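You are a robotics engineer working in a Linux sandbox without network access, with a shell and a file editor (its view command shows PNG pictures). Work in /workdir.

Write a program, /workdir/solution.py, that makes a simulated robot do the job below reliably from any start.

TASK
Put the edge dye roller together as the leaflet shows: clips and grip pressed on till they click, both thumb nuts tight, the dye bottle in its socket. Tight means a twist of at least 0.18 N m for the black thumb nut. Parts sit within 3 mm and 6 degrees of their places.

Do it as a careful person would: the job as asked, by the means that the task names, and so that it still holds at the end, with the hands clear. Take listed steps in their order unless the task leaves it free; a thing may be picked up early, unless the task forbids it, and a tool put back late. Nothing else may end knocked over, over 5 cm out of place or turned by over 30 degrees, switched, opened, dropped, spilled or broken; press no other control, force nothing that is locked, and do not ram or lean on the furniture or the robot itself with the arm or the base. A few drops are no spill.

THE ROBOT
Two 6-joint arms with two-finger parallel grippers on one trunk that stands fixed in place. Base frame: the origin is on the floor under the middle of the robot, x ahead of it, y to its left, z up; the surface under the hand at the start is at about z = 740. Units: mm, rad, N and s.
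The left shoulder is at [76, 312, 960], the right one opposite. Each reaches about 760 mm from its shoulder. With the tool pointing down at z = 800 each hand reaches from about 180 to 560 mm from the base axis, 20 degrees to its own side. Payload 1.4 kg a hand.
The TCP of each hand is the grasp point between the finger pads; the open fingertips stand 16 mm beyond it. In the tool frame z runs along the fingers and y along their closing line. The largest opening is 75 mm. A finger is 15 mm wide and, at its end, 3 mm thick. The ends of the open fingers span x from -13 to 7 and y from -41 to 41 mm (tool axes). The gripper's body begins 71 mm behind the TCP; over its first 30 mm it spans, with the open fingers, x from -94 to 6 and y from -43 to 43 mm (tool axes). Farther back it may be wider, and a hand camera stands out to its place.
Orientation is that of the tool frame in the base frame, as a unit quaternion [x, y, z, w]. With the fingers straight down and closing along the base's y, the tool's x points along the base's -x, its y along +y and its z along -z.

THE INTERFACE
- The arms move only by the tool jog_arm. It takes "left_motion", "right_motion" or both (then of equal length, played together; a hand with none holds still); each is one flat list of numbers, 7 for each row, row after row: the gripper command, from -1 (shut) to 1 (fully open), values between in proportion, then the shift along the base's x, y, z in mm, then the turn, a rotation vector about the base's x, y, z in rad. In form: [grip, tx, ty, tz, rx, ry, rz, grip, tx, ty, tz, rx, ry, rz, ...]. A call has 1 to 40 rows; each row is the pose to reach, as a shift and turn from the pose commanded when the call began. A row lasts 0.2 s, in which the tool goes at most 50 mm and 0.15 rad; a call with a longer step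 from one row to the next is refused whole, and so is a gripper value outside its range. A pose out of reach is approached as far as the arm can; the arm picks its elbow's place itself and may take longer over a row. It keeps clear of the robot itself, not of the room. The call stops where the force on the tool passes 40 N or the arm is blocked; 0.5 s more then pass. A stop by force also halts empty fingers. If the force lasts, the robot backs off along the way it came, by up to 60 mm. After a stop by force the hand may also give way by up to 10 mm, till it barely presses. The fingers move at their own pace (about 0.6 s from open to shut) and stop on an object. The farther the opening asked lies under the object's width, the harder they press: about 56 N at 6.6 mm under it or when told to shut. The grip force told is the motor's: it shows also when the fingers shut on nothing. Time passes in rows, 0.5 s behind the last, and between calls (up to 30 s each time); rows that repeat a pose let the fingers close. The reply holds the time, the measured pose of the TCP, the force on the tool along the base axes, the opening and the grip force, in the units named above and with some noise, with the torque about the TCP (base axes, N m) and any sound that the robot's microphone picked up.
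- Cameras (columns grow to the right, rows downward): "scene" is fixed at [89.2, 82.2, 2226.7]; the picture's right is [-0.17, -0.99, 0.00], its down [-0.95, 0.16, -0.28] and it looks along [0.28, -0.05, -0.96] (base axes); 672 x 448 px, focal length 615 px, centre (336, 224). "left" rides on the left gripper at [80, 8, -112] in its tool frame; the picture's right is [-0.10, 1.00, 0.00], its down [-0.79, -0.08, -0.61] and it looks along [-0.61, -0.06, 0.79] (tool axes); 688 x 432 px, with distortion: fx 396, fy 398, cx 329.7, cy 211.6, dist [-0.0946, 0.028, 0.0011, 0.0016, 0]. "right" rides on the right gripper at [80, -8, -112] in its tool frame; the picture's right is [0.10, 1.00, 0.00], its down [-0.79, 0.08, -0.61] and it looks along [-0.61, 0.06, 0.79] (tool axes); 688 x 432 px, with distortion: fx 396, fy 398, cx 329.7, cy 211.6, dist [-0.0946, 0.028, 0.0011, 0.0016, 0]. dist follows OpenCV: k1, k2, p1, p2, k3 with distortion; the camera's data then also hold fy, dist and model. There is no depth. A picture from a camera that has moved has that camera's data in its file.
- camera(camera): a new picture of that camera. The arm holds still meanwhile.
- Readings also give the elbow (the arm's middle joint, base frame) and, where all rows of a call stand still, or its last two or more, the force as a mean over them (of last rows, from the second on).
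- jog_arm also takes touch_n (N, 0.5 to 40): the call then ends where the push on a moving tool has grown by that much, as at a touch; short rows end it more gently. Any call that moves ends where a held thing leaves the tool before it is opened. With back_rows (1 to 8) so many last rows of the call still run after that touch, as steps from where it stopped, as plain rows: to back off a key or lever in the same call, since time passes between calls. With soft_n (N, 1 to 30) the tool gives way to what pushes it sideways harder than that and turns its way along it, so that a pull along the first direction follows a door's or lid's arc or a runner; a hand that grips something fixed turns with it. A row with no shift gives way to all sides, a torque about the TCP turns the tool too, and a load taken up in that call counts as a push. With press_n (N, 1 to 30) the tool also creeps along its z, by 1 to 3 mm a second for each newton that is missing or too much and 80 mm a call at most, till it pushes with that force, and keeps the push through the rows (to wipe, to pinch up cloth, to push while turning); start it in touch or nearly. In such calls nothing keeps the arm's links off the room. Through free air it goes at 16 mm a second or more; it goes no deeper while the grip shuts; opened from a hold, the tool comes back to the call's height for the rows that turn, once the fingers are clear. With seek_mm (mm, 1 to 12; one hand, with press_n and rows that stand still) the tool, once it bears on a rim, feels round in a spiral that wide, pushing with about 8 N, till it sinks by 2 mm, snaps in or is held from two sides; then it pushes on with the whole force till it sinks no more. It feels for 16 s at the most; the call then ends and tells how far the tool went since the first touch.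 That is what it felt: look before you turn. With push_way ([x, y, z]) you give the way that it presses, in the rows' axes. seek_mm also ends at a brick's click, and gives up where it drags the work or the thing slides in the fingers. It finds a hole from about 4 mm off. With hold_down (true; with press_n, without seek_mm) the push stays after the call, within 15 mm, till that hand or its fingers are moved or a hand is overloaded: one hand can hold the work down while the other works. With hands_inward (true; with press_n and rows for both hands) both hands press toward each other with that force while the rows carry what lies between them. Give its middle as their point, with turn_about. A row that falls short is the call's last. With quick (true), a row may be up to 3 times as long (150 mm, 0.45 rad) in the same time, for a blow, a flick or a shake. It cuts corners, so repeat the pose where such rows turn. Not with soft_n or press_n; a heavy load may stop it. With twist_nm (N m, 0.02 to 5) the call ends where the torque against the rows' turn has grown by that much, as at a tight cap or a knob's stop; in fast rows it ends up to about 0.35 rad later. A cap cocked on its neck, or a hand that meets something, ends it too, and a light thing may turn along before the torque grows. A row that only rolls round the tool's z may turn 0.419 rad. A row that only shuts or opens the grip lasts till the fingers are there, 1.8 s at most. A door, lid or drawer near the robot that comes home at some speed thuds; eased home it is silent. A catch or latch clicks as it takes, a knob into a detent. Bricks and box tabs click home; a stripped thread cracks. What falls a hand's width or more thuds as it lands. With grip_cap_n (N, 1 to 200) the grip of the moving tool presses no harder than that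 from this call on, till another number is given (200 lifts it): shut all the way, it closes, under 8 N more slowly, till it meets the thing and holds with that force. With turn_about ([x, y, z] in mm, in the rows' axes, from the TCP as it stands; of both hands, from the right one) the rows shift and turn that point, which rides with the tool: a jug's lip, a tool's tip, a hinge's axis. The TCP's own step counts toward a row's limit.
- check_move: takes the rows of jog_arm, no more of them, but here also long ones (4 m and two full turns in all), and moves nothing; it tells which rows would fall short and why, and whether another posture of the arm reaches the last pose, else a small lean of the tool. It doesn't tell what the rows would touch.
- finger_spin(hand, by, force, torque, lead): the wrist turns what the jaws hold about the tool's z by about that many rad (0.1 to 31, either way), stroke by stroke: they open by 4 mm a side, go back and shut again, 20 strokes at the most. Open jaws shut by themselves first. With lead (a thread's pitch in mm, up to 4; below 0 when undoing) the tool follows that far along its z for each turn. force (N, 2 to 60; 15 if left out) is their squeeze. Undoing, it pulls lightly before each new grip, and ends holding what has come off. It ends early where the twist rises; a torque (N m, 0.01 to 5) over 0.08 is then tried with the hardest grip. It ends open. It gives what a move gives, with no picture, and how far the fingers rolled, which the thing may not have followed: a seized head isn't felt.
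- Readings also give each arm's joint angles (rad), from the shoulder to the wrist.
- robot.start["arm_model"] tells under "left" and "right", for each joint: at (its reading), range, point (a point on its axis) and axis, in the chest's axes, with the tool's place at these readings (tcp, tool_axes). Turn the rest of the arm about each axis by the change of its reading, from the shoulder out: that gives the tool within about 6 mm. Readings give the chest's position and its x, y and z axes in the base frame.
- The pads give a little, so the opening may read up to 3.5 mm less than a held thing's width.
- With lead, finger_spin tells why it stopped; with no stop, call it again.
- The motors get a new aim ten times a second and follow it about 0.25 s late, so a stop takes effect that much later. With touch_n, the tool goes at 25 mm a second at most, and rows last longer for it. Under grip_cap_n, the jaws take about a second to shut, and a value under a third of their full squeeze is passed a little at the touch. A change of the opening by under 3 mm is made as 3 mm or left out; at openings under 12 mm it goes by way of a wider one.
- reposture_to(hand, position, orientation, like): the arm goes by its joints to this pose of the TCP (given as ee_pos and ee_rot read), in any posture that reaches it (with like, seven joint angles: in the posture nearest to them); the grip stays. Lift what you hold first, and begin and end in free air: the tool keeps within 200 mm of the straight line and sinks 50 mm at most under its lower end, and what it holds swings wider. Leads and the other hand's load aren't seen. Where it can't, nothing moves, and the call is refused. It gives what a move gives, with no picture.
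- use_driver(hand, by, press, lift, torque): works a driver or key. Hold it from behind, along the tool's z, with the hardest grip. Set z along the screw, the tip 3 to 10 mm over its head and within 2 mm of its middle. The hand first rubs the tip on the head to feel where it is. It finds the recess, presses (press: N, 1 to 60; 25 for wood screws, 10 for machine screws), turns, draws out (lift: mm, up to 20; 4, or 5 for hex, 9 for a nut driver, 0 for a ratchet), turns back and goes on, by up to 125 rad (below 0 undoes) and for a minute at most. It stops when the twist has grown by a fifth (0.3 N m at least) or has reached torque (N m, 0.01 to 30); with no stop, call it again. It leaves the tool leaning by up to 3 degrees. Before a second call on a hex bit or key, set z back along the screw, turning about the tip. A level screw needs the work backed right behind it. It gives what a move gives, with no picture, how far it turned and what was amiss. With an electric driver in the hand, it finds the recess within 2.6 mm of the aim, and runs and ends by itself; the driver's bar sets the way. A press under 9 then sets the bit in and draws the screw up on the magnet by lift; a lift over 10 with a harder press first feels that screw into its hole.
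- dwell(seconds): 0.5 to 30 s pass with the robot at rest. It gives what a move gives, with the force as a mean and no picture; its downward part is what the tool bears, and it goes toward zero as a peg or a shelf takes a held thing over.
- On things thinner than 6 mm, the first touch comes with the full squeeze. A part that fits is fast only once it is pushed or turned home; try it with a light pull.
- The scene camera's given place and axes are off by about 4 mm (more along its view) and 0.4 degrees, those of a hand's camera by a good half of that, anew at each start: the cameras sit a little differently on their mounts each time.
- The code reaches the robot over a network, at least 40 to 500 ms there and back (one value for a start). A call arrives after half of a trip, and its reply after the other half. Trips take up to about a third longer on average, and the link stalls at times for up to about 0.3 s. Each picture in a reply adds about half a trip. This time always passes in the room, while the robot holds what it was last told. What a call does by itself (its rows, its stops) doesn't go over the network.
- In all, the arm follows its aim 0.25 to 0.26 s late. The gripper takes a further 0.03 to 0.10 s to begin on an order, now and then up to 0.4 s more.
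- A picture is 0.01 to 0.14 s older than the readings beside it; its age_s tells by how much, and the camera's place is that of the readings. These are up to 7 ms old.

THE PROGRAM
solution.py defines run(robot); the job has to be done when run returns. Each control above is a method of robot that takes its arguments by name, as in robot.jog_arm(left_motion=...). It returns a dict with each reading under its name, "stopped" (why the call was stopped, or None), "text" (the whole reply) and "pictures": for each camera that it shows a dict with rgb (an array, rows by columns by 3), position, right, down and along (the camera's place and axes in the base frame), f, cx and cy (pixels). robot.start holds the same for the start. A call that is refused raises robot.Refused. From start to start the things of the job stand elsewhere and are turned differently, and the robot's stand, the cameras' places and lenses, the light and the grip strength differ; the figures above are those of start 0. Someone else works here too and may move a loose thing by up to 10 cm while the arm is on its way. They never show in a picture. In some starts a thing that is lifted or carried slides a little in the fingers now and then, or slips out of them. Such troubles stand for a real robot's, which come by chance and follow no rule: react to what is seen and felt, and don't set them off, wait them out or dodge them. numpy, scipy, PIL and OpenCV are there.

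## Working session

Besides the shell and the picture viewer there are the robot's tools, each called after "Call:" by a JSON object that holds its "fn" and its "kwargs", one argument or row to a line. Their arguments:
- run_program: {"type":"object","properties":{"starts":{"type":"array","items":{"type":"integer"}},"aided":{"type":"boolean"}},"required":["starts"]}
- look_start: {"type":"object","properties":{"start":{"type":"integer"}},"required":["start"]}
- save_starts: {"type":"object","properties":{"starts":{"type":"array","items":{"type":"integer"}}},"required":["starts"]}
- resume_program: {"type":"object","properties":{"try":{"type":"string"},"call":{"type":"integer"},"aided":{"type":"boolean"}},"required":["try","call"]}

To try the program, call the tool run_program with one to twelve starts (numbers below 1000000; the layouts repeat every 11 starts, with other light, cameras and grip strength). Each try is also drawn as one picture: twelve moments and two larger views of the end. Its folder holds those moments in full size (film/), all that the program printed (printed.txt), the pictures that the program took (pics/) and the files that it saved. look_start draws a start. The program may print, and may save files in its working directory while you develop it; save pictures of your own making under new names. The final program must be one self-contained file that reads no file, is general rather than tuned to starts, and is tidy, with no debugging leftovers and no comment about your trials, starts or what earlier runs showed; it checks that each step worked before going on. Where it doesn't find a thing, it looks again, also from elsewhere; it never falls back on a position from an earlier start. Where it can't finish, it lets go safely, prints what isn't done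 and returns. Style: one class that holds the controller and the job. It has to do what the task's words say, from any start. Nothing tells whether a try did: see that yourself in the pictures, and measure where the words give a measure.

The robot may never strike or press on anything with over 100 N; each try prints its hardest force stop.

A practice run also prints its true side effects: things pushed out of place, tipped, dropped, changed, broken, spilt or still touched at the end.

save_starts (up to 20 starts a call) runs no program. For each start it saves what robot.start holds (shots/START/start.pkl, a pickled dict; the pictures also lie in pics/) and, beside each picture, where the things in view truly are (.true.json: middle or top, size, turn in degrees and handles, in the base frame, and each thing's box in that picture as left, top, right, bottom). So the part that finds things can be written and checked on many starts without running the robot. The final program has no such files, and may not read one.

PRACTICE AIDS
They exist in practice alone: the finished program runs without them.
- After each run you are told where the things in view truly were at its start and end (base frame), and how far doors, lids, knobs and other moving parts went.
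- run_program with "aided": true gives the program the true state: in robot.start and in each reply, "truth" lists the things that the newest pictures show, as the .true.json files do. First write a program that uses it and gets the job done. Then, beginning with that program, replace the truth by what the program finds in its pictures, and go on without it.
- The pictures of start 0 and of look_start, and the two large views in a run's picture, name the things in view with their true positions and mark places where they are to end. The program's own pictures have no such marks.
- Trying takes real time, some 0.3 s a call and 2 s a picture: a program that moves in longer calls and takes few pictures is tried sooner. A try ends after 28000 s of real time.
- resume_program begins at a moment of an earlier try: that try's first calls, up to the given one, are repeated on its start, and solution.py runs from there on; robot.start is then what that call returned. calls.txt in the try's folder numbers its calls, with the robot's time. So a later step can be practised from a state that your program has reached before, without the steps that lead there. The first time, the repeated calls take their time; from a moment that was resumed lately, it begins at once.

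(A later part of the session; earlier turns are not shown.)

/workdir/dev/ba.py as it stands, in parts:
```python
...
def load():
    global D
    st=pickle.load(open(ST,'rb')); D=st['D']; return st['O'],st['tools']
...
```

View /workdir/start0/pics/000_scene.png

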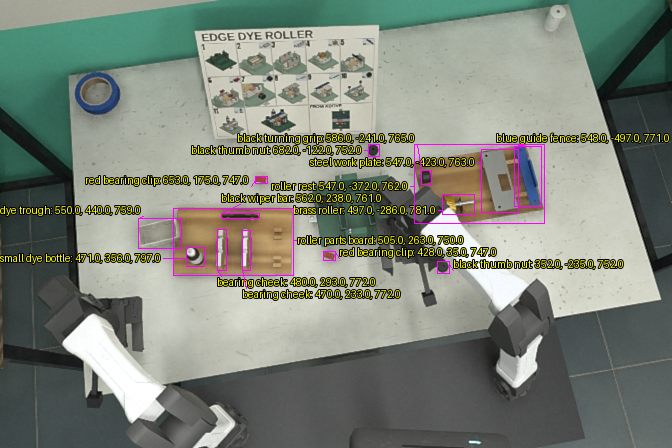

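```bash
cd /workdir; ls runs/007_start4/pics | head -80; cat runs/011_start1/log.txt | head -60; cat dev/lib.py | sed -n 1,90p
```

```text
000_left.json
000_left.png
000_right.json
000_right.png
000_scene.json
000_scene.png
002_right.json
002_right.png
005_right.json
005_right.png
007_right.json
007_right.png
010_right.json
010_right.png
012_right.json
012_right.png
015_right.json
015_right.png
017_right.json
017_right.png
020_right.json
020_right.png
022_right.json
022_right.png
025_right.json
025_right.png
027_right.json
027_right.png
030_right.json
030_right.png
032_right.json
032_right.png
035_right.json
035_right.png
039_left.json
039_left.png
042_left.json
042_left.png
044_left.json
044_left.png
047_left.json
047_left.png
049_left.json
049_left.png
052_left.json
052_left.png
054_left.json
054_left.png
057_left.json
057_left.png
059_left.json
059_left.png
062_left.json
062_left.png
064_left.json
064_left.png
067_left.json
067_left.png
069_left.json
069_left.png
072_left.json
072_left.png
074_left.json
074_left.png
076_left.json
076_left.png
079_left.json
079_left.png
081_left.json
081_left.png
084_left.json
084_left.png
086_left.json
086_left.png
089_left.json
089_left.png
091_left.json
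091_left.png
094_left.json
094_left.png
       pic6 r
[5 11s] recognise base (485 -200 784) 45 0.78 (486.6 -190.8 741.7)(1.3 -1.3 1.3) 
       base:0.78(2.8 0.7 1.6)2.2
       pic8 r base:0.79(0.0 0.8 -0.3)0.3
[7 14s] FOUND base (477.1 -198.6 740.0)(1.3 -0.1 0.1)
       pic11 l base:0.85(11.0 -3.7 -2.5)0.7
[10 23s] recognise parts board (570 112 750) 45 0.68 (566.5 114.2 741.0)(-14.8 0.0 0.2) 
       parts b:0.67(-0.5 -2.6 1.0)2.8
       pic13 l cheek:0.82(2.1 2.4 -1.2)0.6 cheek:0.80(0.4 -0.1 -0.0)0.4 wiper:0.73(1.3 0.0 -0.1)0.9 parts b:0.75(-0.6 0.8 0.8)0.3
[12 26s] FOUND parts board (566.3 113.9 740.0)(-14.8 0.0 0.0)
       pic16 r
[15 35s] recognise roller rest (456 -532 762) 45 0.44 (447.8 -542.4 742.4)(-14.0 -0.9 -2.0) 
       roller :0.39(0.0 0.0 0.0)0.0
       pic18 r plate:0.88(1.2 -1.7 2.8)2.0 fence:0.77(-0.8 -0.9 0.3)0.6 roller:0.75(1.2 1.4 0.1)0.2 roller :0.65(-0.1 0.7 0.3)0.1
[17 37s] FOUND roller rest (447.1 -541.2 740.1)(-13.6 -0.0 -0.2)
       pic20 r parts b:0.78(-0.3 3.3 -0.9)1.0 base:0.75(-0.3 0.0 0.4)0.2 cheek:0.75(0.0 0.2 0.2)0.2
[19 42s] recognise bottle (391 -28 756) 45 0.62 (385.4 -80.8 755.1)(-178.7 0.2 90.4) 
       bottle:0.62(2.4 -0.4 -0.7)1.3
       pic22 r parts b:0.76(1.4 0.8 0.5)0.4 base:0.77(0.2 0.0 -0.3)0.0 cheek:- bottle:0.60(0.1 0.0 0.1)0.1
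[21 45s] FOUND bottle (384.1 -80.5 755.8)(-179.0 -0.0 90.2)
       pic25 l parts b:0.76(-0.4 1.6 -3.3)0.3 bottle:0.60(-0.7 -0.1 1.6)0.2 cheek:0.80(0.4 -0.1 -0.4)0.1
[24 58s] recognise trough (258 136 754) 45 0.75 (256.0 137.1 736.3)(121.1 0.3 -0.4) 
       trough:0.75(-1.8 -6.3 -3.2)1.2
       pic27 l base:0.80(3.8 0.3 0.4)0.4 bottle:0.63(-0.0 -0.3 0.1)0.1 trough:0.63(0.4 -1.3 -1.6)0.4
[26 60s] FOUND trough (254.5 136.9 739.3)(121.0 0.0 0.1)
       pic30 r
[29 74s] recognise nut (669 -338 752) 45 0.76 (657.7 -346.2 740.9)(1.5 -0.3 -0.3) 
       nut:0.75(-1.5 -0.5 0.8)2.8
       pic32 r roller :0.39(0.0 0.0 0.0)0.0 nut:0.76(-0.3 -1.3 0.7)1.4
[31 78s] FOUND nut (656.7 -346.5 740.0)(1.4 -0.1 -0.1)
       pic34 r base:0.73(0.5 0.3 -0.6)0.3 parts board:- bottle:0.55(-0.3 0.0 0.0)0.1
[33 85s] recognise nut (346 -207 752) 45 0.74 (335.5 -209.2 740.4)(-5.2 -0.2 0.1) 
       nut:0.74(0.6 -0.6 0.4)8.0
       pic36 r base:0.74(0.5 -0.0 -0.5)0.2 roller rest:- roller:- nut:0.78(-0.1 -0.1 0.2)1.9
[35 88s] FOUND nut (335.9 -208.8 740.2)(9.9 -0.1 0.1)
       pic39 l parts b:0.63(-0.4 -1.1 2.9)0.2 cheek:0.75(-0.0 -0.3 -0.4)0.1 cheek:0.80(-0.1 -0.3 -0.5)0.2
[38 102s] recognise clip (660 45 754) 45 0.69 (650.1 38.0 740.0)(25.0 -0.0 -0.0) 
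       clip:0.69(-0.7 0.8 -0.0)5.0
       pic41 l parts b:0.65(0.7 1.4 0.6)0.2 cheek:0.80(0.0 0.0 -0.3)0.1 cheek:0.77(0.0 0.0 0.1)0.0 clip:0.70(0.1 0.3 0.1)0.1
[40 104s] FOUND clip (649.9 38.5 740.0)(24.9 0.0 -0.0)
       pic44 r base:0.75(0.1 -1.0 0.0)0.3 roller :0.46(0.2 0.3 -1.4)0.3 roller:0.76(0.0 -0.2 0.2)0.1
[43 116s] recognise clip (448 -318 747) 45 0.54 (435.6 -323.0 739.8)(53.1 -0.2 -0.0) 
       clip:0.54(-0.4 0.2 -0.2)8.4
       pic46 r roller :0.63(-0.3 -1.5 0.4)0.3 base:0.77(0.0 -0.2 0.5)0.1 roller:0.73(0.0 0.0 -0.1)0.1 clip:0.60(0.1 -0.1 -0.2)0.4
[45 119s] FOUND clip (435.5 -323.2 739.8)(52.9 -0.1 -0.1)
[45 119s] END cpu 15
[45 119s] left flaws (-0.5 -0.7 -0.1 1.1 -0.4 -1.0 -1.1 0.2 -0.9 -1.1)
[45 119s] right flaws (-0.4 -0.9 0.4 1.8 -1.3 -1.1 -0.8 -1.2 -1.6 0.6)
import numpy as np, pickle, os, sys, time, cv2, signal, threading
from scipy.spatial.transform import Rotation as Rot
np.set_printoptions(precision=2,suppress=True,linewidth=200)
def watchdog(sec):
    def h(*a): raise SystemExit('WATCHDOG')
    signal.signal(signal.SIGALRM,h); signal.alarm(int(sec))
    t=threading.Timer(sec+30,lambda:os._exit(3)); t.daemon=True; t.start()
DOWN=np.array([[-1,0,0],[0,1,0],[0,0,-1.]])
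def Rv(v): return cv2.Rodrigues(np.array(v,float))[0]
def rv(R): return Rot.from_matrix(R).as_rotvec()
def Rx(a): return Rv([np.radians(a),0,0])
def Ry(a): return Rv([0,np.radians(a),0])
def Rz(a): return Rv([0,0,np.radians(a)])
def T(R=np.eye(3),p=(0,0,0)):
    M=np.eye(4); M[:3,:3]=R; M[:3,3]=p; return M
inv=np.linalg.inv
J=[0,1,3,4,5,6]
SH={'left':np.array([60,300.,960]),'right':np.array([60,-300.,960])}
L1,L2,L3,L4,OFF,BEND=264.,252.24,74.0,166.3,44.,0.2402
LIM=np.array([[-2.5,2.5],[-1.53,2.05],[.3,3.05],[-1.535,1.535],[-1.535,1.535],[-2.059,2.059]])
def canon(h,q7):
    q=np.array(q7,float)[J]; s=1 if h=='left' else -1
    return np.array([-s*q[0],q[1],q[2],q[3],s*(q[4]-np.pi/2),s*q[5]])
def fk(h,q):
    a=q[1];b=a+q[2]-BEND;t=q[1]+q[2]+q[3]
    r=20+L1*np.sin(a)+L2*np.sin(b)+L3*np.sin(t); z=L1*np.cos(a)+L2*np.cos(b)+L3*np.cos(t)
    R=Rv([0,0,q[0]])@Rv([0,t-np.pi,0])@Rv([q[4],0,0])@Rv([0,0,q[5]])@DOWN
    return T(R,SH[h]+[r*np.cos(q[0]),r*np.sin(q[0]),z]+R@[OFF,0,L4])
def ik(h,M):
    R=M[:3,:3]; W=M[:3,3]-R@[OFF,0,L4]-SH[h]
    az=np.arctan2(W[1],W[0]); A=Rv([0,0,-az])@R@DOWN
    p=np.arctan2(A[0,2],A[2,2]); s=-np.arcsin(np.clip(A[1,2],-1,1)); ro=np.arctan2(A[1,0],A[1,1])
    t=p+np.pi; r=np.hypot(W[0],W[1])-20-L3*np.sin(t); z=W[2]-L3*np.cos(t)
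    c=(r*r+z*z-L1*L1-L2*L2)/(2*L1*L2); e=np.arccos(np.clip(c,-1,1))
    a=np.arctan2(r,z)-np.arctan2(L2*np.sin(e),L1+L2*np.cos(e))
    q=np.array([az,a,e+BEND,t-a-e-BEND,s,ro])
    m=min((q-LIM[:,0]).min(),(LIM[:,1]-q).min())
    return q,(m if c<1 else min(m,-(c-1)*3))
CAM={'left':T(np.array([[-.10,1,0],[-.79,-.08,-.61],[-.61,-.06,.79]]).T,[80,8,-112]),
     'right':T(np.array([[.10,1,0],[-.79,.08,-.61],[-.61,.06,.79]]).T,[80,-8,-112])}
def pose(r,h): return T(Rot.from_quat(r[h+'_ee_rot']).as_matrix(),r[h+'_ee_pos'])
class C:
    def __init__(s,robot):
        s.r=robot; s.last=robot.start; s.log=[]; s.mv=[]
        s.cmd={h:pose(s.last,h) for h in('left','right')}
        s.g={h:float(np.clip(round(s.last[h+'_gripper_width']/37.5-1,2),-1,1)) for h in s.cmd}
    def q(s,h): return canon(h,s.last[h+'_joint angles'])
    def rows(s,h,P,**k):
        for a in range(0,len(P),38):
            M0=s.cmd[h]; rows=[]
            for F in P[a:a+38]: rows+=[s.g[h],*(F[:3,3]-M0[:3,3]),*rv(F[:3,:3]@M0[:3,:3].T)]
            s.last=s.r.jog_arm(**{h+'_motion':[float(x) for x in rows]},**k); s.cmd[h]=F.copy()
            s.mv.append((h,s.cmd[h].copy(),{k:v for k,v in s.last.items() if k not in('pictures','truth')}))
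            if s.last['stopped']: print('STOP',s.last['stopped']); break
        return s.last
    def move(s,h,M,g=None,v=35,hold=1,**k):
        if g is not None: s.g[h]=g
        M0=s.cmd[h]; d=M[:3,3]-M0[:3,3]; r=rv(M[:3,:3]@M0[:3,:3].T)
        n=int(max(np.linalg.norm(d)/v,np.linalg.norm(r)/.12))+1
        return s.rows(h,[T(Rv(r*i/n)@M0[:3,:3],M0[:3,3]+d*i/n) for i in list(range(1,n+1))+[n]*hold],**k)
    def jmove(s,h,M,g=None):
        q0,_=ik(h,s.cmd[h]); q1,m=ik(h,M); assert m>0
        if g is not None: s.g[h]=g
        n=int(max(abs(q1-q0)[[0,4,5]].sum()/.12+abs((q1-q0)[1:4].sum())/.12,abs(q1-q0).max()/.1,np.linalg.norm(M[:3,3]-s.cmd[h][:3,3])/30))+1
        P=[fk(h,q0+(q1-q0)*i/n) for i in range(1,n+1)]; P.append(M)
        for F in P: F[2,3]=max(F[2,3],min(s.cmd[h][2,3],M[2,3]))
        s.rows(h,P)
        if s.last['stopped']: raise SystemExit
    def cam(s,h,tag=''):
        r=s.r.camera(camera=h); p=dict(r['pictures'][h]); p['tag']=tag; p['hand']=h; p['truth']=r.get('truth'); p['read']={k:v for k,v in s.last.items() if k not in('pictures','truth')}
        p['cmd']=s.cmd.get(h); s.log.append(p); return p
    def save(s): pickle.dump(s.log,open('log.pkl','wb')); pickle.dump(s.mv,open('mv.pkl','wb'))
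def views(c,h,tgt,rolls,pits,zmin=850,dmin=160,off=(-.50,.86)):
    out=[]
    for pit in pits:
      for roll in rolls:
        az=np.degrees(np.arctan2(*(np.array(tgt[:2])-SH[h][:2])[::-1]))
        R=Rz(az)@Ry(-pit)@Rz(roll)@DOWN
        for d in range(dmin,330,10):
            p=np.array(tgt)-R@(np.array([off[0],0,off[1]])*d+CAM[h][:3,3])
            if p[2]<zmin or (p+R@CAM[h][:3,3])[2]<zmin+30 or (p+R@[-94,0,-71])[2]<zmin: continue
            M=T(R,p)
            if ik(h,M)[1]>.06: out.append(M)
            break
      rolls=rolls[::-1]
    return out
```

```bash
cd /workdir; cat shots/0/pics/000_scene.true.json | python3 -c "
import json,sys
d=json.load(sys.stdin)
for t in d['things']: print(t)
print([k for k in d if k!='things'])"; python3 - <<'E'
import pickle
f=open('/workdir/runs/011_start1/mv.pkl','rb')
x=pickle.load(f); print(x[0],x[1]); print(x[3]['text']); print(x[3].keys())
E
```

```text
{'name': 'dye trough', 'centre': [550.0, 440.0, 759.0], 'size': [52.0, 96.0, 28.0], 'yaw': 3.0, 'tilt': 6, 'foot_top_z': [740.0, 779.0], 'box': [138, 218, 181, 248]}
{'name': 'small dye bottle', 'centre': [471.0, 356.0, 797.0], 'size': [32.0, 32.0, 97.0], 'yaw': 77.0, 'tilt': 0, 'foot_top_z': [749.0, 846.0], 'box': [186, 247, 204, 266]}
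{'name': 'bearing cheek', 'centre': [480.0, 293.0, 772.0], 'size': [10.0, 90.0, 46.0], 'yaw': -100.0, 'tilt': 0, 'foot_top_z': [749.0, 795.0], 'box': [217, 229, 226, 270]}
{'name': 'bearing cheek', 'centre': [470.0, 233.0, 772.0], 'size': [10.0, 90.0, 46.0], 'yaw': -100.0, 'tilt': 0, 'foot_top_z': [749.0, 795.0], 'box': [242, 230, 250, 270]}
{'name': 'black wiper bar', 'centre': [562.0, 238.0, 761.0], 'size': [92.0, 5.0, 24.0], 'yaw': -100.0, 'tilt': 0, 'foot_top_z': [749.0, 773.0], 'box': [221, 213, 259, 218]}
{'name': 'brass roller', 'centre': [497.0, -286.0, 781.0], 'size': [56.0, 56.0, 110.0], 'yaw': -180.0, 'tilt': 90, 'foot_top_z': [748.0, 814.0], 'box': [442, 194, 474, 214]}
{'name': 'steel work plate', 'centre': [547.0, -423.0, 763.0], 'size': [58.0, 160.0, 5.0], 'yaw': -90.0, 'tilt': 0, 'foot_top_z': [761.0, 766.0], 'box': [481, 149, 518, 212]}
{'name': 'blue guide fence', 'centre': [548.0, -497.0, 771.0], 'size': [27.0, 160.0, 20.0], 'yaw': -90.0, 'tilt': 0, 'foot_top_z': [761.0, 781.0], 'box': [514, 146, 541, 206]}
{'name': 'red bearing clip', 'centre': [428.0, 35.0, 747.0], 'size': [14.0, 28.0, 14.0], 'yaw': 153.0, 'tilt': 180, 'foot_top_z': [740.0, 754.0], 'box': [323, 251, 335, 260]}
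{'name': 'red bearing clip', 'centre': [653.0, 175.0, 747.0], 'size': [14.0, 28.0, 14.0], 'yaw': -17.0, 'tilt': 0, 'foot_top_z': [740.0, 755.0], 'box': [255, 176, 267, 183]}
{'name': 'black turning grip', 'centre': [586.0, -241.0, 765.0], 'size': [32.0, 32.0, 21.0], 'yaw': -90.0, 'tilt': 89, 'foot_top_z': [749.0, 781.0], 'box': [421, 170, 431, 184]}
{'name': 'black thumb nut', 'centre': [352.0, -235.0, 752.0], 'size': [28.0, 28.0, 25.0], 'yaw': -77.0, 'tilt': 0, 'foot_top_z': [740.0, 765.0], 'box': [437, 261, 449, 273]}
{'name': 'black thumb nut', 'centre': [682.0, -122.0, 752.0], 'size': [28.0, 28.0, 25.0], 'yaw': -34.0, 'tilt': 0, 'foot_top_z': [740.0, 765.0], 'box': [368, 144, 379, 156]}
{'name': 'roller parts board', 'centre': [505.0, 263.0, 750.0], 'size': [290.0, 170.0, 21.0], 'yaw': -100.0, 'tilt': 0, 'foot_top_z': [740.0, 761.0], 'box': [173, 208, 293, 275]}
{'name': 'roller rest', 'centre': [547.0, -372.0, 762.0], 'size': [300.0, 180.0, 44.0], 'yaw': -90.0, 'tilt': 0, 'foot_top_z': [740.0, 784.0], 'box': [414, 144, 544, 223]}
['time_s']
1 jog_arm
clock: 3.1
left_ee_pos: [180.7, 627.6, 1030.4]
left_ee_rot: [-0.567, 0.814, 0.075, 0.106]
left_wrist_force: [0.0, -2.4, -2.0]
left_ft_torque: [0.02, 0.04, -0.04]
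left_gripper_width: 74.9
left_gripper_force: 0.1
left_joint angles: [-1.218, 0.246, 0.0, 1.332, 1.304, 1.571, -0.002]
left_elbow: [88.8, 379.0, 1216.0]
right_ee_pos: [326.6, -221.9, 993.6]
right_ee_rot: [0.001, 1.0, 0.003, 0.002]
right_wrist_force: [0.1, 0.3, 0.0]
right_ft_torque: [0.02, 0.01, 0.0]
right_gripper_width: 74.9
right_gripper_force: 0.1
right_joint angles: [0.243, 0.18, 0.0, 1.574, 1.382, 1.566, 0.244]
right_elbow: [125.0, -284.0, 1220.0]
left joints allow a turn about the tool's z of: [2.094, -2.094]
chest position: [0.1, -0.0, 960.0]
chest axes: [[1.0, 0.0, 0.0], [0.0, 1.0, 0.0], [0.0, 0.0, 1.0]]
dict_keys(['stopped', 'text', 'clock', 'left_ee_pos', 'left_ee_rot', 'left_wrist_force', 'left_ft_torque', 'left_gripper_width', 'left_gripper_force', 'left_joint angles', 'left_elbow', 'right_ee_pos', 'right_ee_rot', 'right_wrist_force', 'right_ft_torque', 'right_gripper_width', 'right_gripper_force', 'right_joint angles', 'right_elbow', "left joints allow a turn about the tool's z of", 'chest position', 'chest axes'])
```

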